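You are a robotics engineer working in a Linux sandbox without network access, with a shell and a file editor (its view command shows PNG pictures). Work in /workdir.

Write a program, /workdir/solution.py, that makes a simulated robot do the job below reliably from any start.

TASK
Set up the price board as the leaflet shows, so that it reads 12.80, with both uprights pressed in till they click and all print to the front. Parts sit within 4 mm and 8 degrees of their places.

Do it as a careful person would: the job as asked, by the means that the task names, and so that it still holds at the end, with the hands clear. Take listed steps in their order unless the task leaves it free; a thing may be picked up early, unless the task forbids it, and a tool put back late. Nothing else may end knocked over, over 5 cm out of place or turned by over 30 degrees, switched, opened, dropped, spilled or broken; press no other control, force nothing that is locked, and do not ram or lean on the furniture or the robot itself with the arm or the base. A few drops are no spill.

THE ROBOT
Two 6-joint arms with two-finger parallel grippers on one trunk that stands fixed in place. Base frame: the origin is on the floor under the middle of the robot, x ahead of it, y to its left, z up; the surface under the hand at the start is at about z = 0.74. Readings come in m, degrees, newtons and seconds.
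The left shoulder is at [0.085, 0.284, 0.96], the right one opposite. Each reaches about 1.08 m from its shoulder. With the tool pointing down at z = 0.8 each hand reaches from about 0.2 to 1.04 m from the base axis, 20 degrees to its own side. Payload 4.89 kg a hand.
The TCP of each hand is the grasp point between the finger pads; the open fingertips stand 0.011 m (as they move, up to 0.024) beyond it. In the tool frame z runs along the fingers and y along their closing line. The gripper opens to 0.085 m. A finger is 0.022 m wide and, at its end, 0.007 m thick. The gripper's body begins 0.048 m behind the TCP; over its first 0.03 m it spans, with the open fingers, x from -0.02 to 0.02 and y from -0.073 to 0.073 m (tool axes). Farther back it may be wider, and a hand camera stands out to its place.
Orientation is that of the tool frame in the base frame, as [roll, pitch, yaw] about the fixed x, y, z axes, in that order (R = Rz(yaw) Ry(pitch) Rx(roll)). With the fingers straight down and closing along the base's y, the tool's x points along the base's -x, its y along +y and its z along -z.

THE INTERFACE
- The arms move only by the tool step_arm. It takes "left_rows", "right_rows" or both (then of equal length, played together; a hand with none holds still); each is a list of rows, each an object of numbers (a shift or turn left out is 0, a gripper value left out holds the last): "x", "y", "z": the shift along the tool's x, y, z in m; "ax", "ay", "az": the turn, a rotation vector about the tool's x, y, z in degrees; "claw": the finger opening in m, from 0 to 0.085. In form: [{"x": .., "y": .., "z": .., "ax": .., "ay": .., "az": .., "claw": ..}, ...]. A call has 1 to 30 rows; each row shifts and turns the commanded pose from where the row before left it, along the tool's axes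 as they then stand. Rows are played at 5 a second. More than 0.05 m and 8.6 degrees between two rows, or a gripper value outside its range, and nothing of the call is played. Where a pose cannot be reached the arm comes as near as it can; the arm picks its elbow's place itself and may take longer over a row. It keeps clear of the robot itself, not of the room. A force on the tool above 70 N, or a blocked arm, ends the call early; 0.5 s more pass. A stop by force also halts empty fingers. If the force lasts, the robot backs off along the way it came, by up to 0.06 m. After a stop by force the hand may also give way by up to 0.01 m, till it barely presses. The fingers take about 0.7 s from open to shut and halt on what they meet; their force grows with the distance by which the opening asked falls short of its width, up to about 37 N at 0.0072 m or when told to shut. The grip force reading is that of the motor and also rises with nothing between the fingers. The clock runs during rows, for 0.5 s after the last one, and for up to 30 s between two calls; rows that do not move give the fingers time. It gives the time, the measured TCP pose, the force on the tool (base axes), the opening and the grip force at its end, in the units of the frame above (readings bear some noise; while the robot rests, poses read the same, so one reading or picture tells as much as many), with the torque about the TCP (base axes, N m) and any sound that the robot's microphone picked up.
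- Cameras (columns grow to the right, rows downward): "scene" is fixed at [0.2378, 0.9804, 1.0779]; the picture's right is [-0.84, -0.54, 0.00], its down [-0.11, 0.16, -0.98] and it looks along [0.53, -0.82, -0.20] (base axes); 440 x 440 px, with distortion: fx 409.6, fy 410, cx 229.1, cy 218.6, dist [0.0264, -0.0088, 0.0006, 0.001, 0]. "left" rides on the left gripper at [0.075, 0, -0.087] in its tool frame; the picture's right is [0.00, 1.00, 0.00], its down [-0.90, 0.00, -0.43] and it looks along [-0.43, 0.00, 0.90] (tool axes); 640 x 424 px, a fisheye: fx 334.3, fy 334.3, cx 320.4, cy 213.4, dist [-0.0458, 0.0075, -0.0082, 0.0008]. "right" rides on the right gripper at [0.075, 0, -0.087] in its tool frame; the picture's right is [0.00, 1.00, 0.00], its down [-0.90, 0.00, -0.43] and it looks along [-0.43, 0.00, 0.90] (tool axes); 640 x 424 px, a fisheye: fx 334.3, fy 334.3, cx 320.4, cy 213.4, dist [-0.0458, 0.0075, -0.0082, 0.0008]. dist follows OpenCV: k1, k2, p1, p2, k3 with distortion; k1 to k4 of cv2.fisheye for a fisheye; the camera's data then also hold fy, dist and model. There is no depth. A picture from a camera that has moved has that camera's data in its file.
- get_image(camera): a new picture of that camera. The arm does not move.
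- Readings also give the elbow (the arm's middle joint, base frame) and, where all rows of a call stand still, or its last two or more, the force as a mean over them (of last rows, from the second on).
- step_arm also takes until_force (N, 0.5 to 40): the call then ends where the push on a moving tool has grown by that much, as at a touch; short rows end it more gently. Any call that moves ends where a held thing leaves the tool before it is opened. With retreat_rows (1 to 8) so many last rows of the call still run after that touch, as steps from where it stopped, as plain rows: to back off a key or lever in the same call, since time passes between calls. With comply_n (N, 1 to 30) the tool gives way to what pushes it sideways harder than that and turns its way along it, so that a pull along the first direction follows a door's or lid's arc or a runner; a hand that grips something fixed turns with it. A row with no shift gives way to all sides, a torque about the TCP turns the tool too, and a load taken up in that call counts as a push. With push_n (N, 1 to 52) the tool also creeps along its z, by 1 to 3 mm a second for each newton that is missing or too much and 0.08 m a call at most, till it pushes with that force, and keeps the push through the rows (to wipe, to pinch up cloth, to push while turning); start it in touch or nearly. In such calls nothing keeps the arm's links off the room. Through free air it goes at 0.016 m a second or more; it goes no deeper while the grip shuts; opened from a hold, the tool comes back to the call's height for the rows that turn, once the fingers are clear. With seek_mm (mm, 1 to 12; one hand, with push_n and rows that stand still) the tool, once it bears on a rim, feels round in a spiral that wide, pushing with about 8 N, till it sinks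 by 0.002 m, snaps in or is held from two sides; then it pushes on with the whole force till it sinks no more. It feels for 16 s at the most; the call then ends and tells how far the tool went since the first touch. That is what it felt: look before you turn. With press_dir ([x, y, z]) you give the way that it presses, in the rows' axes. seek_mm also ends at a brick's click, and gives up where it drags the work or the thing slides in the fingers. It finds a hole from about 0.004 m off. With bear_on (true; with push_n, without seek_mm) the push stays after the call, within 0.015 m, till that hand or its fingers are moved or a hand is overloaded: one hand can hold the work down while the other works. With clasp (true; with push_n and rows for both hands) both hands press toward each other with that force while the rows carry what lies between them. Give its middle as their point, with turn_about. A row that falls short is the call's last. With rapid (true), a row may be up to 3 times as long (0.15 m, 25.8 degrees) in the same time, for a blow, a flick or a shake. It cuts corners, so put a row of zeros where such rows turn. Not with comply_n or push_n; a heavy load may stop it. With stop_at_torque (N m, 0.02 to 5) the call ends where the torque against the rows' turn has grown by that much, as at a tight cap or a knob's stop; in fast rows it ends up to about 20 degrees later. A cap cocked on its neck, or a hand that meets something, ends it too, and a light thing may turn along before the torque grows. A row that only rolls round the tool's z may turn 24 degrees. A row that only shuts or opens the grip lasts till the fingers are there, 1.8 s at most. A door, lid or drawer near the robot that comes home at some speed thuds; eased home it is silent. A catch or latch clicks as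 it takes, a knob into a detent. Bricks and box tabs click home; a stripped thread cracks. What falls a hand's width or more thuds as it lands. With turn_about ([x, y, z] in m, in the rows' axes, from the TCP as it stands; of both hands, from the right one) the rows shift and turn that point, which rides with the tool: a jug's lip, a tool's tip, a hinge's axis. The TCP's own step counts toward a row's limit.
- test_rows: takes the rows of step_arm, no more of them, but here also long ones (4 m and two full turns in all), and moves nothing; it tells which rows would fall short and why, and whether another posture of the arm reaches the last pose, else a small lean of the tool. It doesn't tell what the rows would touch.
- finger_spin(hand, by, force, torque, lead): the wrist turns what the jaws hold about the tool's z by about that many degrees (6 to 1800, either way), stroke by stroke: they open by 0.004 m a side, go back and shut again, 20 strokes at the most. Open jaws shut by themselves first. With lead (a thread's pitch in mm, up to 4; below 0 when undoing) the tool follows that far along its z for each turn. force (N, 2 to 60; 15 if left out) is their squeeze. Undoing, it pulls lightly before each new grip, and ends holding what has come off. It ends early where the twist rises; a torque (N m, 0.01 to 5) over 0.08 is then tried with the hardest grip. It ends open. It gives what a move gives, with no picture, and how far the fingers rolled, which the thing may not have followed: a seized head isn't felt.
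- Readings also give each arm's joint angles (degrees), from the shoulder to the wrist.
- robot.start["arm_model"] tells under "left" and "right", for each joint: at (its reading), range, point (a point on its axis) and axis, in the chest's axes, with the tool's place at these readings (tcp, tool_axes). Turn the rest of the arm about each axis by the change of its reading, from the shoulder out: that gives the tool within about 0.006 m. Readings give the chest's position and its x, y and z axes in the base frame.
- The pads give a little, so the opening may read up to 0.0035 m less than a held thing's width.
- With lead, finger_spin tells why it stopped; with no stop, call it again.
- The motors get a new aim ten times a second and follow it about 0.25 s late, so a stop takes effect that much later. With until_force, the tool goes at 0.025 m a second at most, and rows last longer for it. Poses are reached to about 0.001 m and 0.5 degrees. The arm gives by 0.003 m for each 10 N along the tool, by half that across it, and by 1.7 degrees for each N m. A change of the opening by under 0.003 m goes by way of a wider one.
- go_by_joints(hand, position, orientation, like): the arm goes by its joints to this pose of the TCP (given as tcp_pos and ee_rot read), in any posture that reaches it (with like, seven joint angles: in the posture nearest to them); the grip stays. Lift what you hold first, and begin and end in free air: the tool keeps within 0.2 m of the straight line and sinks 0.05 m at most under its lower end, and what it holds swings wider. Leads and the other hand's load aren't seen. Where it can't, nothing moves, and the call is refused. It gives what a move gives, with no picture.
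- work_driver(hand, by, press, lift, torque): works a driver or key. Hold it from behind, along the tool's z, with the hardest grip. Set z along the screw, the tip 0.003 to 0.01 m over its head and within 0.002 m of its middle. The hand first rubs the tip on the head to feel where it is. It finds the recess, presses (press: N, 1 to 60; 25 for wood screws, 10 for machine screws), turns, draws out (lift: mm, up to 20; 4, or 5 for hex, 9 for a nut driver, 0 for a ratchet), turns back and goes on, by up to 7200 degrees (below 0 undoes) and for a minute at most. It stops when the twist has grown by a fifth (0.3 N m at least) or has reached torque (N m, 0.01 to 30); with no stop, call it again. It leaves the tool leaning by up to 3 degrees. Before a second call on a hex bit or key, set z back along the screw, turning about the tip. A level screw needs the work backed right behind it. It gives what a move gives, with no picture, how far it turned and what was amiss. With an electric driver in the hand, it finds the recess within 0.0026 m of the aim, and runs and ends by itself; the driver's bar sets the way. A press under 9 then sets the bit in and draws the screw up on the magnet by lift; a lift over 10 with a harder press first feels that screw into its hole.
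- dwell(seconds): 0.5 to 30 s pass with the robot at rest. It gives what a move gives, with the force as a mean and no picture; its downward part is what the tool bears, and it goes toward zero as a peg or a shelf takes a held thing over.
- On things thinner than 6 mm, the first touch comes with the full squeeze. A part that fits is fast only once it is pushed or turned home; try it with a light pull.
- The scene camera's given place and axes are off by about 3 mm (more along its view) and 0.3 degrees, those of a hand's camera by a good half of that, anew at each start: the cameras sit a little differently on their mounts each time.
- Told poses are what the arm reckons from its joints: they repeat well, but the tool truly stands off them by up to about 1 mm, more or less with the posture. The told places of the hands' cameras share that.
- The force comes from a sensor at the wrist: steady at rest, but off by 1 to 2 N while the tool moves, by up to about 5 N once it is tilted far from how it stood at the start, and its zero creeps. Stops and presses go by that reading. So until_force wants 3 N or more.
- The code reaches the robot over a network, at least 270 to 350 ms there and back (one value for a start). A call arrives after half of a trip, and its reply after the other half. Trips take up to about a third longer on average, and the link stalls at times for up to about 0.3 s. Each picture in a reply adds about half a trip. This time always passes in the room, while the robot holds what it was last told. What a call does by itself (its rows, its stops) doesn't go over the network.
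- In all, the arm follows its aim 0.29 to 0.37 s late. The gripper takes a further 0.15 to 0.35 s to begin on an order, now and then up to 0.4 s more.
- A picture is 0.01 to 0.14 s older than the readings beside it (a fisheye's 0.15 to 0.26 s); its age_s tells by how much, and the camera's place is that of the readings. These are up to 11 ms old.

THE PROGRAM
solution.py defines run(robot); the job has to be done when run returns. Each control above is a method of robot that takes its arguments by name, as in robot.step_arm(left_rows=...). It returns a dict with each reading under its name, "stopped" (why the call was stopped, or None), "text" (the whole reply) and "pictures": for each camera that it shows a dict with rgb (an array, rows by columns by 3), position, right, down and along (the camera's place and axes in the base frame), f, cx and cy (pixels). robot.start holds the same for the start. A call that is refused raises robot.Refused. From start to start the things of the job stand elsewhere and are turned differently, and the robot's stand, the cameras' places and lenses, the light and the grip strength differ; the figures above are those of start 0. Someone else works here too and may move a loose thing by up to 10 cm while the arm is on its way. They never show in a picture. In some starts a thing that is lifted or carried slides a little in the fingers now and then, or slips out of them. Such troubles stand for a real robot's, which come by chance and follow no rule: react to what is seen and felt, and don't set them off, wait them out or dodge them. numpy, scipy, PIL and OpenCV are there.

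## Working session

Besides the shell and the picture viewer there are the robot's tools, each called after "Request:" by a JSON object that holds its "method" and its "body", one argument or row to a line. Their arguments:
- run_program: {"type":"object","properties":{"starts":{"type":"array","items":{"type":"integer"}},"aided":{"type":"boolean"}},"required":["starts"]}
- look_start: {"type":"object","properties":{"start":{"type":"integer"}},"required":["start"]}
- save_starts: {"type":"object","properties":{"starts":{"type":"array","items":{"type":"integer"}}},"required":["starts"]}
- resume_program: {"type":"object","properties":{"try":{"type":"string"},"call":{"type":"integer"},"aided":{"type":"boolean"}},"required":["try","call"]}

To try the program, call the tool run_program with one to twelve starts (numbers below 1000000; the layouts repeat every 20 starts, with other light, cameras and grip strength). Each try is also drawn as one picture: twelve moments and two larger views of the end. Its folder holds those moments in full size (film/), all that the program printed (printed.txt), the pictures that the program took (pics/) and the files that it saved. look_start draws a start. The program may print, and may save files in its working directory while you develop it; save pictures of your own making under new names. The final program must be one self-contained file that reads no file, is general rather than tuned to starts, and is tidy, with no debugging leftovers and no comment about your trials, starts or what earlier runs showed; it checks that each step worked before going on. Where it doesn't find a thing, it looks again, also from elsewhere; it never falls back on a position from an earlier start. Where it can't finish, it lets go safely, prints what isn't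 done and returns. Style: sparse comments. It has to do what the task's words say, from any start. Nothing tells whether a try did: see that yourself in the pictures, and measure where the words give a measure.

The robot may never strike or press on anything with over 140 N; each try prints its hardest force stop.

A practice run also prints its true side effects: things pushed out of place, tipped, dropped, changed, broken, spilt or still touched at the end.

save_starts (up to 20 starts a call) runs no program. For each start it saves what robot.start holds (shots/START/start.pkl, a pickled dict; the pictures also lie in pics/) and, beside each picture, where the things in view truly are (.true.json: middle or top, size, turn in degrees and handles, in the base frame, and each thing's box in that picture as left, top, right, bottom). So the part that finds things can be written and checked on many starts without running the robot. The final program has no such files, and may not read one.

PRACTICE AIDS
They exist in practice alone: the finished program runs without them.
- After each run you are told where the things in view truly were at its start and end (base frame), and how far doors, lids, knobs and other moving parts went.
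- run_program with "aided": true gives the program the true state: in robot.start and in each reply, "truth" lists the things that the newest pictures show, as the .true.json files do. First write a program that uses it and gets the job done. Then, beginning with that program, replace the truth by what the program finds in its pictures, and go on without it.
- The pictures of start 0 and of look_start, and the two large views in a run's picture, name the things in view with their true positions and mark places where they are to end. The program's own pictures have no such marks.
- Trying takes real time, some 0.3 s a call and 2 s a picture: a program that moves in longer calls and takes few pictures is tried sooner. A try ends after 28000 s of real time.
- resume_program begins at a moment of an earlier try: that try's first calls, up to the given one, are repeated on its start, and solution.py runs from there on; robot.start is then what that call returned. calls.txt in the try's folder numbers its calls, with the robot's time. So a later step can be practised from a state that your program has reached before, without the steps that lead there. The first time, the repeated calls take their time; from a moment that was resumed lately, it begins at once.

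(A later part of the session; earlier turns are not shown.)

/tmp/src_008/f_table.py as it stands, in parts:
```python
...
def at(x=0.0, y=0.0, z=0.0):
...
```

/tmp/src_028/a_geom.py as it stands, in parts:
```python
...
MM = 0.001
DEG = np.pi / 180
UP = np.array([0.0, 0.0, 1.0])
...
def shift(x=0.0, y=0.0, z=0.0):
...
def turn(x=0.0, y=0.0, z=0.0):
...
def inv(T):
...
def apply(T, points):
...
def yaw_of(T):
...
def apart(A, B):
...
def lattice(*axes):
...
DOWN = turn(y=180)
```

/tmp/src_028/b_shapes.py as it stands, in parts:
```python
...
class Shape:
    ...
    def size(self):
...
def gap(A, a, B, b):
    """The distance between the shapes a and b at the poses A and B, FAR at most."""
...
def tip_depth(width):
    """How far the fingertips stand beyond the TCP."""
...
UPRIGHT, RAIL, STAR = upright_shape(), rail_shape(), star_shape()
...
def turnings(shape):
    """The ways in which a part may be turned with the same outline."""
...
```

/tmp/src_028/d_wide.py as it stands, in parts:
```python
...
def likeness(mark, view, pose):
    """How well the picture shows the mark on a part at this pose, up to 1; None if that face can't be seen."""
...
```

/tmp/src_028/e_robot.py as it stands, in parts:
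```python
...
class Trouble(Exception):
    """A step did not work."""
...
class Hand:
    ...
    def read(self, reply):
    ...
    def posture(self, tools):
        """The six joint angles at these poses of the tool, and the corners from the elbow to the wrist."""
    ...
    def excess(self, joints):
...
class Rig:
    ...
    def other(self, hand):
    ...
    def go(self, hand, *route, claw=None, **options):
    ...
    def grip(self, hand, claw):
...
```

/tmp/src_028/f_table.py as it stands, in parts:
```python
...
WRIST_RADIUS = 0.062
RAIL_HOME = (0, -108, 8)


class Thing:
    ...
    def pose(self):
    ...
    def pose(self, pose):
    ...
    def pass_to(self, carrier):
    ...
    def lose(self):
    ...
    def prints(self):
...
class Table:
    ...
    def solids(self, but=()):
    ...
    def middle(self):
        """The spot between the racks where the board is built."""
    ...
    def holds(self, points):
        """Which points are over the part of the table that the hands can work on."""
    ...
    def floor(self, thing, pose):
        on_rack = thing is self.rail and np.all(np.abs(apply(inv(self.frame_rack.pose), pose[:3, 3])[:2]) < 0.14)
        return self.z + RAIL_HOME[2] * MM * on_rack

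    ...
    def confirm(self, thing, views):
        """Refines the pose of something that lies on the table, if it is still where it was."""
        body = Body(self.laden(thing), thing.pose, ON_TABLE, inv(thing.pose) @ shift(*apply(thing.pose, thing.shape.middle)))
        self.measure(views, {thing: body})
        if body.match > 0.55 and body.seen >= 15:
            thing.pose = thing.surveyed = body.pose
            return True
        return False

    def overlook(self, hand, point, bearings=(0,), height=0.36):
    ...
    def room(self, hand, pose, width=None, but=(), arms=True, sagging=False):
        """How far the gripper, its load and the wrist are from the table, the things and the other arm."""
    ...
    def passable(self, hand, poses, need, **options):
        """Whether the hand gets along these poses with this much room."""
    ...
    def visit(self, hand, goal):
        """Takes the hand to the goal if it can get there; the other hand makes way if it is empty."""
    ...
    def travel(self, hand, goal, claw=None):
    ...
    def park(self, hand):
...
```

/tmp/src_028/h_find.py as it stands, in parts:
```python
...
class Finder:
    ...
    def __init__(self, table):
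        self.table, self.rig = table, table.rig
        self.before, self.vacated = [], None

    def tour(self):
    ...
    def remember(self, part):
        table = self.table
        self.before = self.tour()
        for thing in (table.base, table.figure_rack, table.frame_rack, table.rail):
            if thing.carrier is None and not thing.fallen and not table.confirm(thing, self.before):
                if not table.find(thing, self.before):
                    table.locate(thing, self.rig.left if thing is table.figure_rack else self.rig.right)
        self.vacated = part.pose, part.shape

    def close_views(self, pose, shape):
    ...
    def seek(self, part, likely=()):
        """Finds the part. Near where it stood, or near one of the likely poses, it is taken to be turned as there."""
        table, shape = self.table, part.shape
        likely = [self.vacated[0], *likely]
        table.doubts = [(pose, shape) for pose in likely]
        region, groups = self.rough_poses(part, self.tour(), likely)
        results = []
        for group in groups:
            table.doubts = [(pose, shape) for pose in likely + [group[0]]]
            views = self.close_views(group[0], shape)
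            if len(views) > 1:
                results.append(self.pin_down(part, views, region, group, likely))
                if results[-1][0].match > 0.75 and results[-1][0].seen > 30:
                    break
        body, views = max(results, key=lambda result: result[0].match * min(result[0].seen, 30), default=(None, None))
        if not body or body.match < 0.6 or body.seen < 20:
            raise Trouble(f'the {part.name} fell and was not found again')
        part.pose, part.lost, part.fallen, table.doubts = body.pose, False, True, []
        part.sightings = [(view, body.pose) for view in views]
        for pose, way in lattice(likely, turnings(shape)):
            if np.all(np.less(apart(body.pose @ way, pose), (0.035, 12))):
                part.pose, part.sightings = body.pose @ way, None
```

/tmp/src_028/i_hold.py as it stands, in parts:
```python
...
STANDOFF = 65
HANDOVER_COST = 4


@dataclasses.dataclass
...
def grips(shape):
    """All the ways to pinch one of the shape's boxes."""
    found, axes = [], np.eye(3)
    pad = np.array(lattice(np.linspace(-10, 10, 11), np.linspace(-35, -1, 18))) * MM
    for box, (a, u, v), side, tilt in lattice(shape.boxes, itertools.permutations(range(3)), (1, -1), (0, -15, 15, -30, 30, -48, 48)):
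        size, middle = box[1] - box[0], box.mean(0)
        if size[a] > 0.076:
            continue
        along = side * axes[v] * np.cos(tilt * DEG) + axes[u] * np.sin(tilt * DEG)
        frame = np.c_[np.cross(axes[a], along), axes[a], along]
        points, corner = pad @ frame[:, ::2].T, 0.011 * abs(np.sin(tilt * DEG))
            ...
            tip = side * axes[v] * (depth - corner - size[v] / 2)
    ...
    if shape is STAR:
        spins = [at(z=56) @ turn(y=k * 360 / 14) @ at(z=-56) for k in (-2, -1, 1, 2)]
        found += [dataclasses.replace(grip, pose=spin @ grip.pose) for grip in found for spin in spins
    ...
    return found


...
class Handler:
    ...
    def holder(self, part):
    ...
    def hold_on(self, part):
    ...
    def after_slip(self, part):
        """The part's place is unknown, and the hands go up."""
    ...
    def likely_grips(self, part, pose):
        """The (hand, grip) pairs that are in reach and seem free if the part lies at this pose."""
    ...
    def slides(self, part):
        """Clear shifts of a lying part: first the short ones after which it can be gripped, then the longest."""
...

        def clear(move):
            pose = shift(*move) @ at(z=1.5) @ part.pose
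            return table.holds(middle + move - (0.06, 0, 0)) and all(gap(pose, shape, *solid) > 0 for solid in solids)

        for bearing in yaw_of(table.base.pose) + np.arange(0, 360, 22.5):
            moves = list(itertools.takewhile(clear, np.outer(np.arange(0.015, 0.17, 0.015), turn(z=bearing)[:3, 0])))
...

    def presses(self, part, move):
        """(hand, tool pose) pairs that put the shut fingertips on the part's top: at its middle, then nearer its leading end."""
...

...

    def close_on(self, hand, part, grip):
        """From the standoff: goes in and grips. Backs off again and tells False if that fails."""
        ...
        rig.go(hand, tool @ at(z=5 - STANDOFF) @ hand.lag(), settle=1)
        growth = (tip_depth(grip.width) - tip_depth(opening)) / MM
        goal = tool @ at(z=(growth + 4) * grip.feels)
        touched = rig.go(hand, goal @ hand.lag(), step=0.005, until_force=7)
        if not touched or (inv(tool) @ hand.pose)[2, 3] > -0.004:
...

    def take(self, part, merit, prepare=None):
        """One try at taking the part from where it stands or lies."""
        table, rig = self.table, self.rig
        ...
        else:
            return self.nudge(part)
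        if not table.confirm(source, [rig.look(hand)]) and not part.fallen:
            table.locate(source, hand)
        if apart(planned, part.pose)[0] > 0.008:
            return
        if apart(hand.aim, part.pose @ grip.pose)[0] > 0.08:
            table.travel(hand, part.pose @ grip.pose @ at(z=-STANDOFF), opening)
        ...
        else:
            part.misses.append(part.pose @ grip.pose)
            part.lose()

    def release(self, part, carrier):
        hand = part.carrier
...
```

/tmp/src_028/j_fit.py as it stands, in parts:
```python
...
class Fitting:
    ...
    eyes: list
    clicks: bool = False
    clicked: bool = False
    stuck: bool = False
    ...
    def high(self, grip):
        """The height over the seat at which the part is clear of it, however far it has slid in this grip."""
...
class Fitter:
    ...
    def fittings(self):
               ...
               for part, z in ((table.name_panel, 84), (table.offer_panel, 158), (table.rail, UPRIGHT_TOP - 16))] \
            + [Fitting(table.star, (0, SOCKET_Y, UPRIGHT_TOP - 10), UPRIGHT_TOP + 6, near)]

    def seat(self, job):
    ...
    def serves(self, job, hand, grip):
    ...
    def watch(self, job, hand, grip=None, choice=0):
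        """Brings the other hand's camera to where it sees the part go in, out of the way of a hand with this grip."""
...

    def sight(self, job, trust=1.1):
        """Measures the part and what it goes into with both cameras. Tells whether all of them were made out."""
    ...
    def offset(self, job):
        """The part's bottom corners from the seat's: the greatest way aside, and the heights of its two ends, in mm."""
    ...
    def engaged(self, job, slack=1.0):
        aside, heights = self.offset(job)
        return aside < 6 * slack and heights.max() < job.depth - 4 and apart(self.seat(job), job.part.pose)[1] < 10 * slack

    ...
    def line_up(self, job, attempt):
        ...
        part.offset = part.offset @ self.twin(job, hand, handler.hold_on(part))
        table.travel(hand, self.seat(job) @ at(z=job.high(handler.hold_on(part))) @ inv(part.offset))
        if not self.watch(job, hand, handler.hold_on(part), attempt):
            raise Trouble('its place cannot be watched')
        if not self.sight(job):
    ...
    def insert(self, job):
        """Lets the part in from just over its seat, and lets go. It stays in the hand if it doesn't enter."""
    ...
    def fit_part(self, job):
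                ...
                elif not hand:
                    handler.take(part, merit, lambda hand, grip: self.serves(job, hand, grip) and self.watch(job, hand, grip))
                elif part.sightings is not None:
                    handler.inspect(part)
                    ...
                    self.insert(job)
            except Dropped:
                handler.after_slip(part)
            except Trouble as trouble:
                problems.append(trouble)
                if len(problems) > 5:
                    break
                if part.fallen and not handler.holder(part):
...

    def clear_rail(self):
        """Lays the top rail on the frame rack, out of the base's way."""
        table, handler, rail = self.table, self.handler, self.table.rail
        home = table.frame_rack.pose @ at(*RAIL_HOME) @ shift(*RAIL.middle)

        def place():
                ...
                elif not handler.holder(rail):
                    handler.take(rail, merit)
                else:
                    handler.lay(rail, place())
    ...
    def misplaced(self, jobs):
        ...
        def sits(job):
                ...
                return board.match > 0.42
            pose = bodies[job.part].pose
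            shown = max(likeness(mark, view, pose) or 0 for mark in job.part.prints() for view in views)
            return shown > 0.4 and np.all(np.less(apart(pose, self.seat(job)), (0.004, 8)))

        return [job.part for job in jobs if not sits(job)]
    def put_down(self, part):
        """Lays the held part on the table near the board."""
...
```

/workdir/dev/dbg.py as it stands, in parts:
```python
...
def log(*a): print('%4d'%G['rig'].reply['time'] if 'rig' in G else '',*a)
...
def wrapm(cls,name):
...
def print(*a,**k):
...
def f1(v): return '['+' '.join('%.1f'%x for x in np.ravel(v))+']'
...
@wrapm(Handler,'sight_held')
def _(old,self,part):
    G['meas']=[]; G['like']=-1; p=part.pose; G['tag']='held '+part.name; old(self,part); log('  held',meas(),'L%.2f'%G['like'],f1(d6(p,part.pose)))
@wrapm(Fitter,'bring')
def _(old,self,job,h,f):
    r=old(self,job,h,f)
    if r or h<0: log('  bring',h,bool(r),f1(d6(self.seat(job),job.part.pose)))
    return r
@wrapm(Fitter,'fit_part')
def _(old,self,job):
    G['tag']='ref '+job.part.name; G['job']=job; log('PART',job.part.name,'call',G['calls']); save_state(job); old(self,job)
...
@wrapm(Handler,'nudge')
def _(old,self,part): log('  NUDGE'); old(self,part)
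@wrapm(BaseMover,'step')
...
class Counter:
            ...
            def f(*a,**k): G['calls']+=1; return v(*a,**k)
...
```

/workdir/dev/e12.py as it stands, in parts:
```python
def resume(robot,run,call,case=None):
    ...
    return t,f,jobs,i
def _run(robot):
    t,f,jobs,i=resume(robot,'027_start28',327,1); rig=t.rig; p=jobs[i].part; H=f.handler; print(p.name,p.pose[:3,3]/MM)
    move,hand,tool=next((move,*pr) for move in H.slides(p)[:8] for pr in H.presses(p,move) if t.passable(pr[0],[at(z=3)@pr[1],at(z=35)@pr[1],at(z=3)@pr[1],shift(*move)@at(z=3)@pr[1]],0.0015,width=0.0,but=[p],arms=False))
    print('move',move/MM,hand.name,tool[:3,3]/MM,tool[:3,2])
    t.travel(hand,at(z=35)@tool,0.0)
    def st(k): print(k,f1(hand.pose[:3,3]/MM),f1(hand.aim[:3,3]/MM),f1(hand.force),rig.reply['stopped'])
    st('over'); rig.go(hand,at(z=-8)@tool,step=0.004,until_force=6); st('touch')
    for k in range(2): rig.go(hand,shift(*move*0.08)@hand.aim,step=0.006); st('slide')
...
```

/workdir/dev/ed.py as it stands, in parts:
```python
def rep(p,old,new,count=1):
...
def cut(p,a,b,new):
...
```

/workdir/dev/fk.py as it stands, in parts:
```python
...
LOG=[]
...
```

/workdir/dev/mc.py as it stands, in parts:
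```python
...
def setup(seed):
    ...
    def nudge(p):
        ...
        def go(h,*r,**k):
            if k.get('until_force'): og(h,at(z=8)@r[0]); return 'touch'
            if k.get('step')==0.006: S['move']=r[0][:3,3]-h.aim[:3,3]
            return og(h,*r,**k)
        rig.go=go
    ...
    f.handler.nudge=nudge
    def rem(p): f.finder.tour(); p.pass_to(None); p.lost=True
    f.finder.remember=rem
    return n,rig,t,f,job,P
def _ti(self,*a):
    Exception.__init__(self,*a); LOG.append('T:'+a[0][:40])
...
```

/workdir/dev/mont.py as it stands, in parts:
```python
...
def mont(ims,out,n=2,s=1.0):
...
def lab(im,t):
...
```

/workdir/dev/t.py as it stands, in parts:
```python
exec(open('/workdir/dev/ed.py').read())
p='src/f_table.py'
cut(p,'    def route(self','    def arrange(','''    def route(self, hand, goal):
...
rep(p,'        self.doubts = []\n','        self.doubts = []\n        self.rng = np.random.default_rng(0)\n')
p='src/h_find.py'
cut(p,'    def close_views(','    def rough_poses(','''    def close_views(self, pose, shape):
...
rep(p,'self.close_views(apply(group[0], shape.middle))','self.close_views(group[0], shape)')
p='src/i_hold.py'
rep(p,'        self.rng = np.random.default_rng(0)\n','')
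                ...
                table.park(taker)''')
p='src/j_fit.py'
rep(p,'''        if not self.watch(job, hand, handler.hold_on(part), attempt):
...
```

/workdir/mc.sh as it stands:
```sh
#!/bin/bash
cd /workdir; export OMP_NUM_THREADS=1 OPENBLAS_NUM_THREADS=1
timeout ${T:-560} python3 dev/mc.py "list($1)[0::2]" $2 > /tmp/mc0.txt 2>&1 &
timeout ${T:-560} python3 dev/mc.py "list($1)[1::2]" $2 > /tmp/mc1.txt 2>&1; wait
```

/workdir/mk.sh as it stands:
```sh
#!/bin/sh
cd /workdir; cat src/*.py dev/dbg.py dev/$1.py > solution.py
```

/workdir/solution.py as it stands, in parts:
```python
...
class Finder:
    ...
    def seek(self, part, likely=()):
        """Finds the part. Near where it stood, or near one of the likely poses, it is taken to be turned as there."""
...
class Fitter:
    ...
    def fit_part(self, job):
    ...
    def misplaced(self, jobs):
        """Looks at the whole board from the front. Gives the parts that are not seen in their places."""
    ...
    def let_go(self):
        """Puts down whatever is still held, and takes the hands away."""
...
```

```bash
cd /workdir && cat dev/ed.py && cat > /tmp/p.py <<'E'
exec(open('/workdir/dev/ed.py').read())
import re
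def between_(path,a,b,new):
    s=open(path).read(); i=s.index(a); j=s.index(b,i); open(path,'w').write(s[:i]+new+s[j:])
def sub(path,a,b):
    s=open(path).read(); assert s.count(a)==1,(path,a,s.count(a)); open(path,'w').write(s.replace(a,b))
H,F,T,D='src/i_hold.py','src/j_fit.py','src/f_table.py','src/h_find.py'
sub(H,"        if size[a] > 0.076:\n","        if size[a] > 0.076 or shape is STAR and 0.03 < size[a] < 0.06:\n")
sub(H,"turn(y=k * 360 / 14) @ at(z=-56) for k in (-2, -1, 1, 2)]","turn(y=angle) @ at(z=-56) for angle in (-44, -22, 22, 44)]")
sub(H,"""        growth = (tip_depth(grip.width) - tip_depth(opening)) / MM
        goal = tool @ at(z=(growth + 4) * grip.feels)
""","""        growth = (tip_depth(grip.width + 0.006) - tip_depth(opening)) / MM
        goal = tool @ at(z=(growth + 5.5) * grip.feels)
""")
sub(H,"for bearing in yaw_of(table.base.pose) + np.arange(0, 360, 22.5):","for bearing in yaw_of(part.pose @ turn(y=90 * (abs(part.pose[2, 0]) > 0.7))) + np.arange(0, 360, 90):")
between_(H,"    def presses(self","    def close_on(",'''    def pushes(self, part, move):
        """(hand, tool pose) pairs that put the shut fingertips just behind the part."""
        way, skin = move / np.linalg.norm(move), apply(part.pose, part.shape.skin)
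        spot = skin[skin @ way < (skin @ way).min() + 0.002].mean(0) + 0.002 * UP - PUSH_GAP * way
        hands = sorted(self.rig.hands, key=lambda hand: hand.side * (self.table.middle()[1] - spot[1]))
        tips = np.array(lattice((-0.011, 0.011), (-0.007, 0.007), [tip_depth(0)]))
        leans = sorted(lattice((0, -20, 20, -35, 35, -48, 48), (0, 15, 30)), key=np.linalg.norm)
        for (aside, ahead), hand, roll in lattice(leans, hands, (90, -90, 0, 180)):
            tool = turn(aside, ahead, np.arctan2(way[1], way[0]) / DEG) @ DOWN @ turn(z=roll)
            corners = apply(tool, tips)
            low = corners[corners[:, 2] < corners[:, 2].min() + MM].mean(0)
            yield hand, shift(*spot - low - way * ((corners - low) @ way).max()) @ tool

    def nudge(self, part):
        """Pushes a lying part by its edge to where it can be gripped."""
        table, rig = self.table, self.rig
        for move, hand, tool in ((move, *push) for move in self.slides(part)[:8] for push in self.pushes(part, move)):
            run_up = PUSH_GAP * move / np.linalg.norm(move)
            path = [at(z=40) @ tool, tool, shift(*move + run_up) @ tool, shift(*move) @ at(z=40) @ tool]
            if table.passable(hand, path, 0.0015, width=0.0, but=[part], arms=False):
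                hand.claw = 0.0
                if table.visit(hand, path[0]):
                    break
        else:
            raise Trouble(f'the {part.name} lies where it cannot be gripped')
        if rig.go(hand, at(z=-10) @ tool, step=0.004, until_force=6):
            rig.go(hand, at(z=0.7) @ hand.aim, settle=1)
        rig.go(hand, shift(*move + run_up) @ hand.aim, step=0.005, until_force=7)
        rig.go(hand, shift(*-run_up) @ at(z=3) @ hand.aim, shift(*-run_up) @ at(z=45) @ hand.aim)
        part.lose()

''')
sub(H,"HANDOVER_COST = 4\n","HANDOVER_COST = 4\nPUSH_GAP = 0.007\n")
sub(H,'''        """One try at taking the part from where it stands or lies."""''','''        """One try at taking the part from where it stands or lies. Tells whether there is a way to get at it."""''')
sub(H,"            return self.nudge(part)\n","            return False\n")
sub(H,"""        if apart(planned, part.pose)[0] > 0.008:
            return
        if apart(hand.aim""","""        if apart(planned, part.pose)[0] > 0.008:
            return True
        if apart(hand.aim""")
sub(H,"""            part.misses.append(part.pose @ grip.pose)
            part.lose()
""","""            part.misses.append(part.pose @ grip.pose)
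            part.lose()
        return True
""")
sub(F,"""                    handler.take(part, merit, lambda hand, grip: self.serves(job, hand, grip) and self.watch(job, hand, grip))
""","""                    if not handler.take(part, merit, functools.partial(self.prepare, job)):
                        self.make_room(part)
""")
sub(F,"""    def sight(self, job, trust=1.1):""","""    def prepare(self, job, hand, grip):
        return self.serves(job, hand, grip) and self.watch(job, hand, grip)

    def sight(self, job, trust=1.1):""")
sub(F,'''    def clear_rail(self):
        """Lays the top rail on the frame rack, out of the base's way."""
        table, handler, rail = self.table, self.handler, self.table.rail
        home = table.frame_rack.pose @ at(*RAIL_HOME) @ shift(*RAIL.middle)
''','''    def make_room(self, part):
        """For a part that the fingers can't get at: takes the loose rail away from it, or else pushes it aside."""
        table, rail = self.table, self.table.rail
        if part is not rail and rail.carrier is None and gap(part.pose, part.shape, rail.pose, RAIL) < 0.025:
            for lane in RAIL_LANES:
                home = table.frame_rack.pose @ at(0, lane, RACK_TOP)
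                if gap(part.pose, part.shape, home, RAIL) > 0.025:
                    self.clear_rail(lane)
                    return self.finder.remember(part)
        if not (part.fallen or part is rail):
            raise Trouble(f'the {part.name} stands where it cannot be gripped')
        self.handler.nudge(part)

    def clear_rail(self, lane=RAIL_LANES[0]):
        """Lays the top rail on the frame rack, out of the way."""
        table, handler, rail = self.table, self.handler, self.table.rail
        home = table.frame_rack.pose @ at(0, lane, RACK_TOP) @ shift(*RAIL.middle)
''')
sub(F,"""                    handler.take(rail, merit)
""","""                    if not handler.take(rail, merit):
                        handler.nudge(rail)
""")
sub(T,"RAIL_HOME = (0, -108, 8)\n","RACK_TOP, RAIL_LANES = 8, (-108, -7)\n")
sub(T,"RAIL_HOME[2] * MM","RACK_TOP * MM")
sub(F,"""        table.travel(hand, self.seat(job) @ at(z=job.high(handler.hold_on(part))) @ inv(part.offset))
        if not self.watch(job, hand, handler.hold_on(part), attempt):
""","""        grip = handler.hold_on(part)
        if not self.watch(job, hand, grip, attempt):
            table.park(rig.other(hand))
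        table.travel(hand, self.seat(job) @ at(z=job.high(grip)) @ grip.pose)
        if not self.watch(job, hand, grip, attempt):
""")
sub(F,"    clicks: bool = False\n","    leeway: float = 6\n    clicks: bool = False\n")
sub(F,"UPRIGHT_TOP + 6, near)]","UPRIGHT_TOP + 6, near, leeway=10)]")
sub(F,"return aside < 6 * slack and heights.max() < job.depth - 4 and apart(self.seat(job), job.part.pose)[1] < 10 * slack",
      "return aside < job.leeway * slack and heights.max() < job.depth - 4 \\\n            and apart(self.seat(job), job.part.pose)[1] < 1.8 * job.leeway * slack")
sub(F,"""            pose = bodies[job.part].pose
            shown = max(likeness(mark, view, pose) or 0 for mark in job.part.prints() for view in views)
            return shown > 0.4 and np.all(np.less(apart(pose, self.seat(job)), (0.004, 8)))
""","""            job.part.pose = pose = bodies[job.part].pose
            shown = max(likeness(mark, view, pose) or 0 for mark in job.part.prints() for view in views)
            return shown > 0.4 and self.engaged(job) and self.offset(job)[1].max() < 4
""")
sub(D,"        self.before, self.vacated = [], None\n","        self.before, self.vacated, self.oriented = [], None, True\n")
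sub(D,"        self.vacated = part.pose, part.shape\n","        self.vacated, self.oriented = (part.pose, part.shape), part.sightings is None\n")
sub(D,"for pose, way in lattice(likely, turnings(shape)):","for pose, way in lattice(likely if self.oriented else likely[1:], turnings(shape)):")
E
python3 /tmp/p.py; grep -n RAIL_HOME -r src dev | cut -c1-120; sed -n '/def line_up/,/def insert/p' src/j_fit.py
```

```text
def rep(p,old,new,count=1):
    p='/workdir/'+p; s=open(p).read()
    assert s.count(old)>=1,('missing',old[:60]); assert count==0 or s.count(old)==count,('many',old[:60],s.count(old))
    open(p,'w').write(s.replace(old,new))
def cut(p,a,b,new):
    p='/workdir/'+p; s=open(p).read(); i=s.index(a); j=s.index(b,i) if b else len(s)
    open(p,'w').write(s[:i]+new+s[j:])
dev/mc.py:29:    if floor_gap(flat(t.base.pose),m.obstacles())<0.02 or n==17: t.rail.pose=t.frame_rack.pose@at(*RAIL_HOM
    def line_up(self, job, attempt):
        """Carries the held part to just over its seat. Tells whether it is seen there."""
        table, rig, handler, part = self.table, self.rig, self.handler, job.part
        hand = part.carrier
        part.offset = part.offset @ self.twin(job, hand, handler.hold_on(part))
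        grip = handler.hold_on(part)
        if not self.watch(job, hand, grip, attempt):
            table.park(rig.other(hand))
        table.travel(hand, self.seat(job) @ at(z=job.high(grip)) @ grip.pose)
        if not self.watch(job, hand, grip, attempt):
            raise Trouble('its place cannot be watched')
        if not self.sight(job):
            handler.sight_held(part)
            if not table.confirm(table.base, [rig.look(rig.other(hand))]):
                table.locate(table.base, rig.other(hand))
            return False
        for _ in range(3 * self.serves(job, hand, handler.hold_on(part))):
            if self.bring(job, job.depth + HOVER, 8):
                rig.go(hand, at(z=20) @ hand.aim)
            if not self.sight(job):
                return False
            aside, heights = self.offset(job)
            if aside < 2 and np.abs(heights - job.depth - HOVER).max() < 4:
                return True
        return False

    def insert(self, job):
```

```bash
cd /workdir && cat > /tmp/p.py <<'E'
exec(open('/workdir/dev/ed.py').read())
F='src/j_fit.py'
rep(F,"""            except Dropped:
                handler.after_slip(rail)
        raise""","""            except Dropped:
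                handler.after_slip(rail)
            except Trouble:
                if handler.holder(rail):
                    self.put_down(rail)
        raise""")
rep(F,"""        for _ in range(3 * self.serves(job, hand, handler.hold_on(part))):""","""        for _ in range(3 * self.serves(job, hand, handler.hold_on(part))):""")
M='dev/mc.py'
rep(M,"at(*RAIL_HOME)","at(0,-108,8)")
rep(M,"""            if k.get('until_force'): og(h,at(z=8)@r[0]); return 'touch'
            if k.get('step')==0.006: S['move']=r[0][:3,3]-h.aim[:3,3]
""","""            if k.get('step')==0.004: og(h,at(z=8)@r[0]); return 'touch'
            if k.get('step')==0.005: m=r[0][:3,3]-h.aim[:3,3]; S['move']=m-0.007*m/np.linalg.norm(m)
""")
rep(M,"    def rem(p): f.finder.tour(); p.pass_to(None); p.lost=True\n","""    def rem(p):
        f.finder.tour(); LOG.append('RAIL') if p is t.rail and 'first' in S else 0
        if 'first' not in S: p.pass_to(None); p.lost=True; S['first']=1
""")
E
python3 /tmp/p.py; T=570 ./mc.sh "range(100,160)" "[7,8,8,10]"; sort -n /tmp/mc0.txt /tmp/mc1.txt | cut -c1-210 | awk '{print}' | grep -E 'FAIL|nudge|RAIL|T:|Error|line' ; cat /tmp/mc0.txt /tmp/mc1.txt | wc -l
```

```text
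104 L14 star [776. 167. 742.] [-0. -1.  0.] FAIL Exception('gave up') 39s views 3 nudge[-11. -28.] T:the star lies where it cannot be gripped
105 L5 offer panel [661.  29. 756.] [-0. -1. -0.] FAIL Exception('gave up') 15s views 3 T:the offer panel lies where it cannot be 
118 L7 star [810.  47. 742.] [-0.  1. -0.] FAIL Exception('gave up') 22s views 3 T:the star lies where it cannot be gripped
119 L8 star [880.  79. 742.] [-0. -1.  0.] FAIL Exception('gave up') 40s views 3 T:the star lies where it cannot be gripped
141 L7 offer panel [707. -30. 756.] [-0.  1. -0.] FAIL Exception('gave up') 8s views 3 T:the offer panel lies where it cannot be 
147 L1 star [801.  36. 742.] [ 0.  1. -0.] FAIL Exception('gave up') 17s views 3 T:the star lies where it cannot be gripped
157 L0 offer panel [762.  68. 742.] [-0. -1. -0.] ok 7s views 3 nudge[  8. -90.] views 3 r meet l
158 L8 star [858. 144. 748.] [-0.  -1.  -0.2] FAIL Trouble('the star is not fitted: it did not go in' 208s views 3 nudge[-7. 60.] nudge[  3. -30.] nudge[-3. 30.] T:the star is not fitted: it did not go in
60
```

```bash
cd /workdir && export OMP_NUM_THREADS=1 OPENBLAS_NUM_THREADS=1 && cat > dev/top.py <<'E'
import sys; _A=sys.argv[1:]; sys.argv=sys.argv[:1]
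exec(open('/workdir/dev/mc.py').read()); ARGS=['',_A[1]]
sys.path.insert(0,'/workdir/dev')
from mont import mont,lab
def top(t,part,P,name,R=0.22,n=400):
    c=apply(P,part.shape.middle); im=np.full((n,n,3),230,np.uint8); px=lambda w:np.stack([n/2-(w[...,1]-c[1])/R*n/2,n/2-(w[...,0]-c[0])/R*n/2],-1).astype(np.int32)
    bs=[(apply(T,np.array(lattice(*b.T))),s is part.shape and T is P) for T,s in t.solids(but=[part])+[(P,part.shape)] for b in s.boxes]
    for w,me in sorted(bs,key=lambda b:b[0][:,2].max()):
        h=int(200-min((w[:,2].max()-t.z)*1500,200)); cv2.fillConvexPoly(im,cv2.convexHull(px(w)),(0,0,255) if me else (h,h,h//2+60))
    return lab(im,name)
ims=[]
for seed in eval(_A[0]):
    n,rig,t,f,job,P=setup(seed); p=job.part; p.pass_to(None); p.pose=P; ims.append(top(t,p,P,str(seed)))
    if len(_A)>2:
        H=f.handler; ms=H.slides(p); print(seed,len(H.likely_grips(p,P)),[(m[:2]/MM).round().tolist() for m in ms])
mont(ims,'/workdir/v/a.png',4,1)
E
python3 dev/top.py "[104,105,118,119,141,147,157,158]" "[7,8,8,10]" 1
```

```text
104 67 [[154.0, -60.0], [60.0, 154.0], [112.0, -44.0], [44.0, 112.0], [27.0, 70.0], [70.0, -27.0], [11.0, 28.0], [-14.0, 5.0], [28.0, -11.0], [-11.0, -28.0]]
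105 0 [[-5.0, -120.0], [-3.0, -75.0], [-7.0, -165.0], [-1.0, -30.0]]
118 18 [[8.0, -29.0], [21.0, -72.0], [46.0, -158.0], [33.0, -115.0], [72.0, 21.0], [29.0, 8.0], [-4.0, 14.0], [115.0, 33.0], [158.0, 46.0]]
119 73 [[35.0, -49.0], [61.0, -86.0], [87.0, -122.0], [-17.0, 24.0], [24.0, 17.0], [9.0, -12.0], [-12.0, -9.0], [61.0, 44.0], [98.0, 70.0], [134.0, 96.0]]
141 0 [[-2.0, -60.0], [-1.0, -15.0]]
147 4 [[29.0, 85.0], [14.0, 43.0], [156.0, -53.0], [71.0, -24.0], [114.0, -38.0], [28.0, -10.0]]
157 116 [[30.0, 3.0], [75.0, 7.0], [8.0, -90.0], [120.0, 11.0], [4.0, -45.0], [164.0, 15.0], [-4.0, 45.0]]
158 52 [[19.0, -164.0], [14.0, -119.0], [-7.0, 60.0], [9.0, -74.0], [3.0, -30.0], [-2.0, 15.0], [30.0, 3.0], [74.0, 9.0], [119.0, 14.0], [164.0, 19.0]]
```

View /workdir/v/a.png

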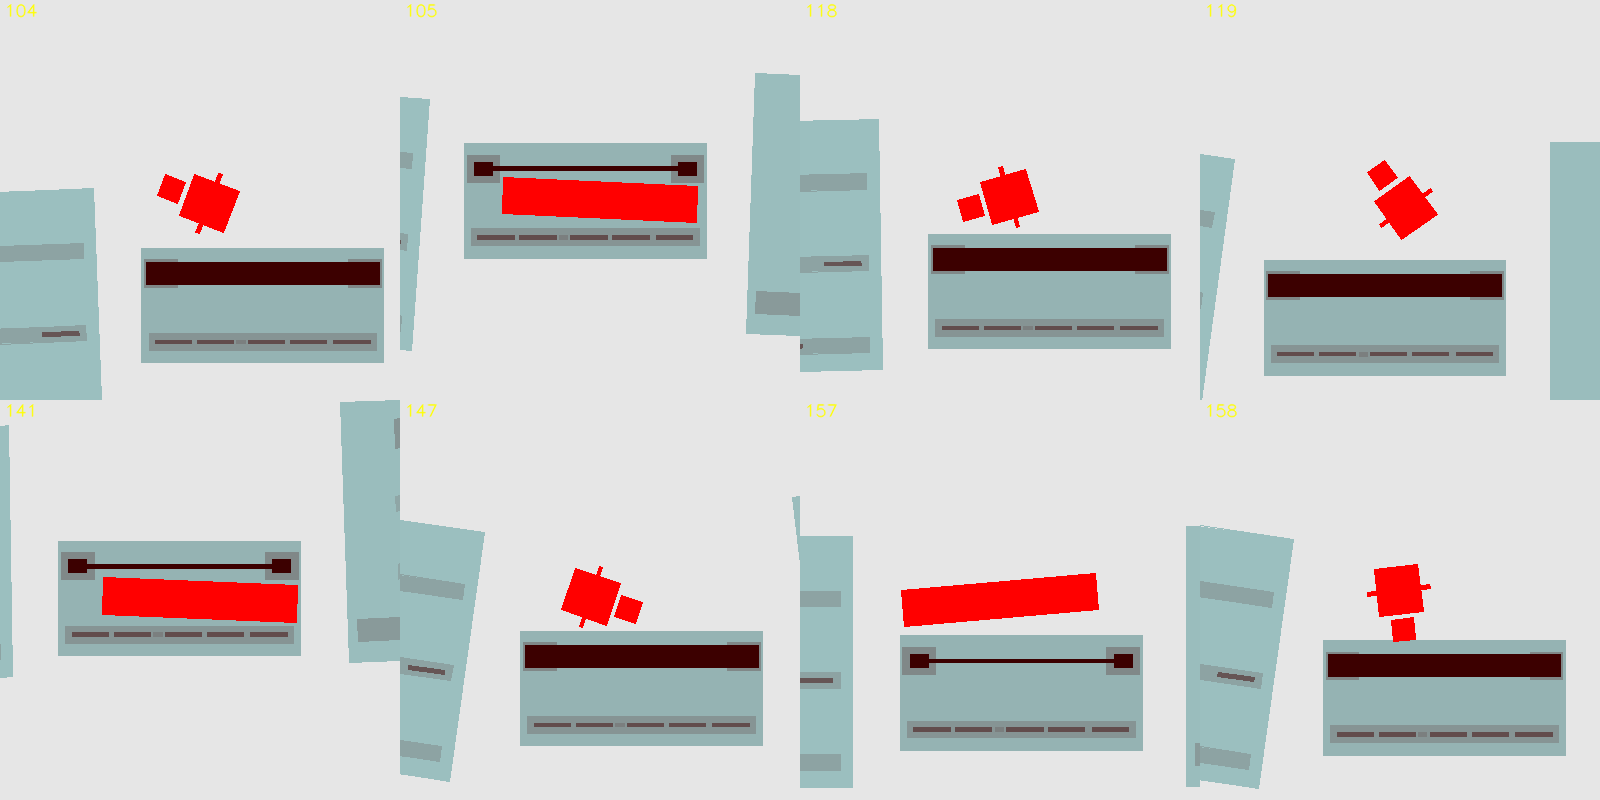

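```bash
cd /workdir && cat > /tmp/p.py <<'E'
exec(open('/workdir/dev/ed.py').read())
H='src/i_hold.py'
rep(H,"lattice((0, -20, 20, -35, 35, -48, 48), (0, 15, 30))","lattice((0, -10, 10, -20, 20, -35, 35, -48, 48), (0, 15, 30, 45, -35, -45, -58))")
E
python3 /tmp/p.py; T=570 ./mc.sh "[104,105,118,119,141,147,157,158]" "[7,8,8,10]"; sort -n /tmp/mc0.txt /tmp/mc1.txt | cut -c1-250
```

```text
104 L14 star [776. 167. 742.] [-0. -1.  0.] FAIL Exception('gave up') 112s views 3 nudge[-11. -28.] T:the star lies where it cannot be gripped
105 L5 offer panel [661.  29. 756.] [-0. -1. -0.] FAIL Exception('gave up') 41s views 3 T:the offer panel lies where it cannot be 
118 L7 star [810.  47. 742.] [-0.  1. -0.] FAIL Exception('gave up') 87s views 3 nudge[-4. 14.] T:the star lies where it cannot be gripped
119 L8 star [880.  79. 742.] [-0. -1.  0.] FAIL Exception('gave up') 96s views 3 nudge[-17.  24.] T:the star lies where it cannot be gripped
141 L7 offer panel [707. -30. 756.] [-0.  1. -0.] FAIL Exception('gave up') 20s views 3 T:the offer panel lies where it cannot be 
147 L1 star [801.  36. 742.] [ 0.  1. -0.] FAIL Exception('gave up') 50s views 3 T:the star lies where it cannot be gripped
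157 L0 offer panel [762.  68. 742.] [-0. -1. -0.] ok 11s views 3 nudge[  8. -90.] views 3 r meet l
158 L8 star [858. 144. 748.] [-0.  -1.  -0.2] ok 20s views 3 nudge[  9. -74.] views 3 l meet meet r
```

```bash
cd /workdir && export OMP_NUM_THREADS=1 OPENBLAS_NUM_THREADS=1 && cat > /tmp/a.py <<'E'
import sys; _A=sys.argv[1:]; sys.argv=sys.argv[:1]
exec(open('/workdir/dev/mc.py').read()); ARGS=['','[7,8,8,10]']
rng=np.random.default_rng(0)
for seed in eval(_A[0]):
    n,rig,t,f,job,P=setup(seed); part=job.part; part.pass_to(None); part.pose=P; H=f.handler
    skin=apply(P,part.shape.skin); tips = np.array(lattice((-0.011, 0.011), (-0.007, 0.007), [tip_depth(0)]))
    ways={tuple((m/np.linalg.norm(m)).round(3)) for m in H.slides(part)}
    for way in map(np.array,ways):
        spot = skin[skin @ way < (skin @ way).min() + 0.002].mean(0) + 0.002 * UP - PUSH_GAP * way
        def val(hand,p):
            tool = turn(p[0], p[1], np.arctan2(way[1], way[0]) / DEG) @ DOWN @ turn(z=p[2]); corners = apply(tool, tips)
            low = corners[corners[:, 2] < corners[:, 2].min() + MM].mean(0); tool=shift(*spot - low - way * ((corners - low) @ way).max()) @ tool
            path=[tool,shift(*way*0.05)@tool]
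            ex=max(hand.excess(hand.posture(T)[0]) for T in path)
            if ex>0: return -0.1-ex/1000
            return min(t.room(hand,T,0.0,but=[part],arms=False) for T in path)
        for hand in rig.hands:
            Ps=rng.uniform((-60,-60,-180),(60,60,180),(300,3)); vs=np.array([val(hand,p) for p in Ps]); p=Ps[vs.argmax()]; v=vs.max()
            for k in range(150):
                q=np.clip(p+rng.normal(size=3)*rng.choice([2,6]),(-65,-65,-999),(65,65,999)); w=val(hand,q)
                if w>v: p,v=q,w
            print(seed,way[:2],hand.name,p.round(),round(v/MM,1),flush=True)
E
(python3 /tmp/a.py "[105,141,104]" > /tmp/o1.txt &  python3 /tmp/a.py "[118,119,147]" > /tmp/o2.txt; wait); cat /tmp/o1.txt /tmp/o2.txt
```

```text
105 [-0.04 -1.  ] left [  16.   23. -126.] -4.5
105 [-0.04 -1.  ] right [ 16. -35. -50.] -4.6
141 [-0.04 -1.  ] left [  23.   12. -101.] -2.2
141 [-0.04 -1.  ] right [ 20. -31. -68.] -3.6
104 [-0.36 -0.93] left [ -15.   -4. -104.] 2.9
104 [-0.36 -0.93] right [-30.  54.  21.] -6.1
104 [ 0.93 -0.36] left [  13.   32. -176.] -1.5
104 [ 0.93 -0.36] right [36. 60. 43.] -3.8
104 [0.36 0.93] left [  12.    5. -134.] 3.0
104 [0.36 0.93] right [ 36. -38. -31.] 2.9
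104 [-0.93  0.36] left [ -0. -12. 137.] 2.8
104 [-0.93  0.36] right [ -42.  -52. -152.] 3.0
118 [0.96 0.28] left [-31.  46. -85.] -5.5
118 [0.96 0.28] right [  54.   20. -100.] -10.8
118 [-0.28  0.96] left [  28.   38. -149.] 2.9
118 [-0.28  0.96] right [  12.   -8. -115.] 2.6
118 [ 0.28 -0.96] left [-35. -27.  48.] 3.0
118 [ 0.28 -0.96] right [ -13.   54. -158.] -1.4
119 [ 0.58 -0.81] left [-37. -22. 166.] 1.8
119 [ 0.58 -0.81] right [  16.   49. -173.] 2.7
119 [0.81 0.58] left [-39.  61. -11.] -1.9
119 [0.81 0.58] right [  43.  -21. -155.] 1.5
119 [-0.58  0.81] left [ 6.  5. 55.] -14.4
119 [-0.58  0.81] right [-19. -30.  29.] 3.0
119 [-0.81 -0.58] left [  41.  -29. -123.] -0.6
119 [-0.81 -0.58] right [-30.  42. -29.] 2.9
147 [ 0.95 -0.32] left [ -40.   13. -181.] -6.1
147 [ 0.95 -0.32] right [50. 53. 48.] -6.3
147 [0.32 0.95] left [ -6.  46. -87.] 1.8
147 [0.32 0.95] right [ 41. -38. 127.] 2.6
```

```bash
cd /workdir && cat > /tmp/p.py <<'E'
exec(open('/workdir/dev/ed.py').read())
H='src/i_hold.py'
cut(H,"        leans = sorted(lattice((0, -10","    def nudge(",'''        leans = sorted(self.table.rng.uniform((-55, -55, -180), (55, 55, 180), (1200, 3)), key=lambda a: np.hypot(*a[:2]))
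        for (aside, ahead, roll), hand in lattice([(0, 0, 90), (0, 0, -90), (0, 0, 0), (0, 0, 180)] + leans, hands):
            tool = turn(aside, ahead, np.arctan2(way[1], way[0]) / DEG) @ DOWN @ turn(z=roll)
            corners = apply(tool, tips)
            low = corners[corners[:, 2] < corners[:, 2].min() + 0.5 * MM].mean(0)
            yield hand, shift(*spot - low - way * ((corners - low) @ way).max()) @ tool

''')
E
python3 /tmp/p.py; T=570 ./mc.sh "[104,118,119,147,157,158]" "[7,8,8,10]"; sort -n /tmp/mc0.txt /tmp/mc1.txt | cut -c1-250
```

```text
104 L14 star [776. 167. 742.] [-0. -1.  0.] ok 57s views 3 nudge[27. 70.] views 3 nudge[ -5. -14.] views 3 l meet r
118 L7 star [810.  47. 742.] [-0.  1. -0.] ok 16s views 3 nudge[  8. -29.] views 3 l meet meet r
119 L8 star [880.  79. 742.] [-0. -1.  0.] FAIL Exception('gave up') 321s views 3 nudge[-17.  24.] T:the star lies where it cannot be gripped
147 L1 star [801.  36. 742.] [ 0.  1. -0.] ok 19s views 3 nudge[29. 85.] views 3 l meet r
157 L0 offer panel [762.  68. 742.] [-0. -1. -0.] ok 28s views 3 nudge[  8. -90.] views 3 r meet l
158 L8 star [858. 144. 748.] [-0.  -1.  -0.2] ok 37s views 3 nudge[  14. -119.] views 3 nudge[  9. -74.] views 3 r meet meet l
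```

```bash
cd /workdir && python3 - <<'E'
s=open('dev/e12.py').read(); s=s[:s.index('def _run')]
open('dev/res.py','w').write(s)
open('dev/e13.py','w').write(s+'''def _run(robot):
    t,f,jobs,i=resume(robot,'027_start28',327,1); rig=t.rig; p=jobs[i].part; H=f.handler; print(p.name,p.pose[:3,3]/MM)
    a=apply(p.pose,p.shape.middle); H.nudge(p); f.finder.seek(p); log('moved',(apply(p.pose,p.shape.middle)-a)/MM)
    p.sightings=p.sightings or []
    for j in jobs[i:]: f.fit_part(j)
    print([x.name for x in f.misplaced(jobs)]); f.let_go()
''')
E
cat >> dev/dbg.py <<'E'
@wrapm(Fitter,'clear_rail')
def _(old,self,*a): log('  CLEAR RAIL',a); old(self,*a); log('  rail at',f1(apply(inv(self.table.frame_rack.pose),self.table.rail.pose[:3,3])/MM))
E
python3 - <<'E'
s=open('/workdir/dev/dbg.py').read()
s=s.replace("def _(old,self,part): log('  NUDGE'); old(self,part)","""def _(old,self,part):
    log('  NUDGE'); og=self.rig.go
    def go(h,*r,**k):
        a=h.aim; x=og(h,*r,**k)
        if k.get('until_force'): log('   push',h.name,f1(h.pose[:3,2]),'asked',f1((r[0]-a)[:3,3]/MM),'went',f1((h.pose-a)[:3,3]/MM),'z %.1f'%((h.pose[2,3]+h.pose[2,2]*tip_depth(0))/MM),f1(h.force),bool(x))
        return x
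    self.rig.go=go
    try: old(self,part)
    finally: del self.rig.go""")
open('/workdir/dev/dbg.py','w').write(s)
E
./mk.sh e13; python3 -c "import ast;ast.parse(open('solution.py').read())"
```

```text
(no output)
```

Request:
{"method": "resume_program", "body": {
  "try": "027_start28",
  "call": 360
}}

```text
start 28: the program ran to its end; ended at 802 s after 0 calls; force stops 0; side effects: none; picture: runs/029_start28/film.png
truly, at the start (base frame, m): price board base middle [0.802, 0.097, 0.764], turned -82.0 degrees; figure one tile middle [0.684, 0.337, 0.783], turned -98.0 degrees; figure two tile middle [0.782, 0.39, 0.783], turned -98.0 degrees; figure eight tile middle [0.702, 0.467, 0.783], turned -98.0 degrees; figure zero tile middle [0.791, 0.455, 0.783], turned -98.0 degrees; unit tile middle [0.862, 0.313, 0.783], turned -98.0 degrees; name panel middle [0.83, -0.225, 0.785], turned -90.0 degrees; offer panel middle [0.755, -0.225, 0.768], turned -90.0 degrees; top rail middle [0.692, -0.225, 0.759], turned -90.0 degrees; star flash middle [0.871, 0.378, 0.795], turned -98.0 degrees; grooved upright middle [0.907, -0.175, 0.85], turned -90.0 degrees; grooved upright middle [0.907, -0.275, 0.85], turned -90.0 degrees; figure seven tile middle [0.693, 0.402, 0.783], turned -98.0 degrees; figure four tile middle [0.773, 0.325, 0.783], turned -98.0 degrees; figure rack middle [0.802, 0.387, 0.752], turned -98.0 degrees
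truly, at the end (base frame, m): price board base middle [0.745, 0.097, 0.764], turned -88.0 degrees; figure one tile middle [0.702, 0.194, 0.789], turned -88.0 degrees; figure two tile middle [0.703, 0.148, 0.789], turned -88.0 degrees; figure eight tile middle [0.705, 0.093, 0.789], turned -88.0 degrees; figure zero tile middle [0.706, 0.046, 0.789], turned -88.0 degrees; unit tile middle [0.707, -0.002, 0.789], turned -88.0 degrees; name panel middle [0.779, 0.099, 0.861], turned -88.0 degrees; offer panel middle [0.724, -0.23, 0.75], turned -90.0 degrees; top rail middle [0.692, -0.225, 0.759], turned -90.0 degrees; star flash middle [0.87, 0.378, 0.795], turned -98.0 degrees; grooved upright middle [0.783, -0.014, 0.856], turned -89.0 degrees; grooved upright middle [0.777, 0.21, 0.856], turned -88.0 degrees; frame rack middle [0.8, -0.225, 0.757], turned -90.0 degrees; figure seven tile middle [0.692, 0.402, 0.783], turned -98.0 degrees; figure four tile middle [0.772, 0.325, 0.783], turned -98.0 degrees; figure rack middle [0.801, 0.387, 0.752], turned -98.0 degrees
 File "solution.py", line 2513, in _
    try: old(self,part)
         ~~~^^^^^^^^^^^
  File "solution.py", line 1830, in nudge
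    raise Trouble(f'the {part.name} lies where it cannot be gripped')
<run_path>.Trouble: the offer panel lies where it cannot be gripped

 801 cpu 1
```

```bash
cd /workdir && cat > /tmp/p.py <<'E'
exec(open('/workdir/dev/ed.py').read())
H='src/i_hold.py'
rep(H,"""            pose = shift(*move) @ at(z=1.5) @ part.pose
            return table.holds(middle + move - (0.06, 0, 0)) and all(gap(pose, shape, *solid) > 0 for solid in solids)
""","""            aside = np.cross(UP, move) / np.linalg.norm(move)
            poses = (shift(*move + (play * aside + 1.5 * UP) * MM) @ part.pose for play in (0, -1.5, 1.5, -3, 3))
            return table.holds(middle + move - (0.06, 0, 0)) \\
                and any(all(gap(pose, shape, *solid) > 0 for solid in solids) for pose in poses)
""")
E
python3 /tmp/p.py; ./mk.sh e13
```

```text
(no output)
```

Request:
{"method": "resume_program", "body": {
  "try": "027_start28",
  "call": 360
}}

```text
start 28: the program ran to its end; ended at 918 s after 31 calls; force stops 0; side effects: none; picture: runs/030_start28/film.png
truly, at the start (base frame, m): price board base middle [0.802, 0.097, 0.764], turned -82.0 degrees; figure one tile middle [0.684, 0.337, 0.783], turned -98.0 degrees; figure two tile middle [0.782, 0.39, 0.783], turned -98.0 degrees; figure eight tile middle [0.702, 0.467, 0.783], turned -98.0 degrees; figure zero tile middle [0.791, 0.455, 0.783], turned -98.0 degrees; unit tile middle [0.862, 0.313, 0.783], turned -98.0 degrees; name panel middle [0.83, -0.225, 0.785], turned -90.0 degrees; offer panel middle [0.755, -0.225, 0.768], turned -90.0 degrees; top rail middle [0.692, -0.225, 0.759], turned -90.0 degrees; star flash middle [0.871, 0.378, 0.795], turned -98.0 degrees; grooved upright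 middle [0.907, -0.175, 0.85], turned -90.0 degrees; grooved upright middle [0.907, -0.275, 0.85], turned -90.0 degrees; figure seven tile middle [0.693, 0.402, 0.783], turned -98.0 degrees; figure four tile middle [0.773, 0.325, 0.783], turned -98.0 degrees; figure rack middle [0.802, 0.387, 0.752], turned -98.0 degrees
truly, at the end (base frame, m): price board base middle [0.745, 0.097, 0.764], turned -88.0 degrees; figure one tile middle [0.702, 0.194, 0.789], turned -88.0 degrees; figure two tile middle [0.703, 0.148, 0.789], turned -88.0 degrees; figure eight tile middle [0.705, 0.093, 0.789], turned -88.0 degrees; figure zero tile middle [0.706, 0.046, 0.789], turned -88.0 degrees; unit tile middle [0.707, -0.002, 0.789], turned -88.0 degrees; name panel middle [0.779, 0.099, 0.861], turned -88.0 degrees; offer panel middle [0.744, -0.347, 0.75], turned -79.0 degrees; top rail middle [0.707, -0.323, 0.759], turned -79.0 degrees; star flash middle [0.87, 0.378, 0.795], turned -98.0 degrees; grooved upright middle [0.783, -0.014, 0.856], turned -89.0 degrees; grooved upright middle [0.777, 0.21, 0.856], turned -88.0 degrees; frame rack middle [0.814, -0.304, 0.757], turned -79.0 degrees; figure seven tile middle [0.692, 0.402, 0.783], turned -98.0 degrees; figure four tile middle [0.772, 0.325, 0.783], turned -98.0 degrees; figure rack middle [0.801, 0.387, 0.752], turned -98.0 degrees
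 case['pose']=part.pose
                                                 ~~~^^^^^^^^^^^^^^
  File "solution.py", line 1658, in seek
    raise Trouble(f'the {part.name} fell and was not found again')
<run_path>.Trouble: the offer panel fell and was not found again

 917 cpu 49
```

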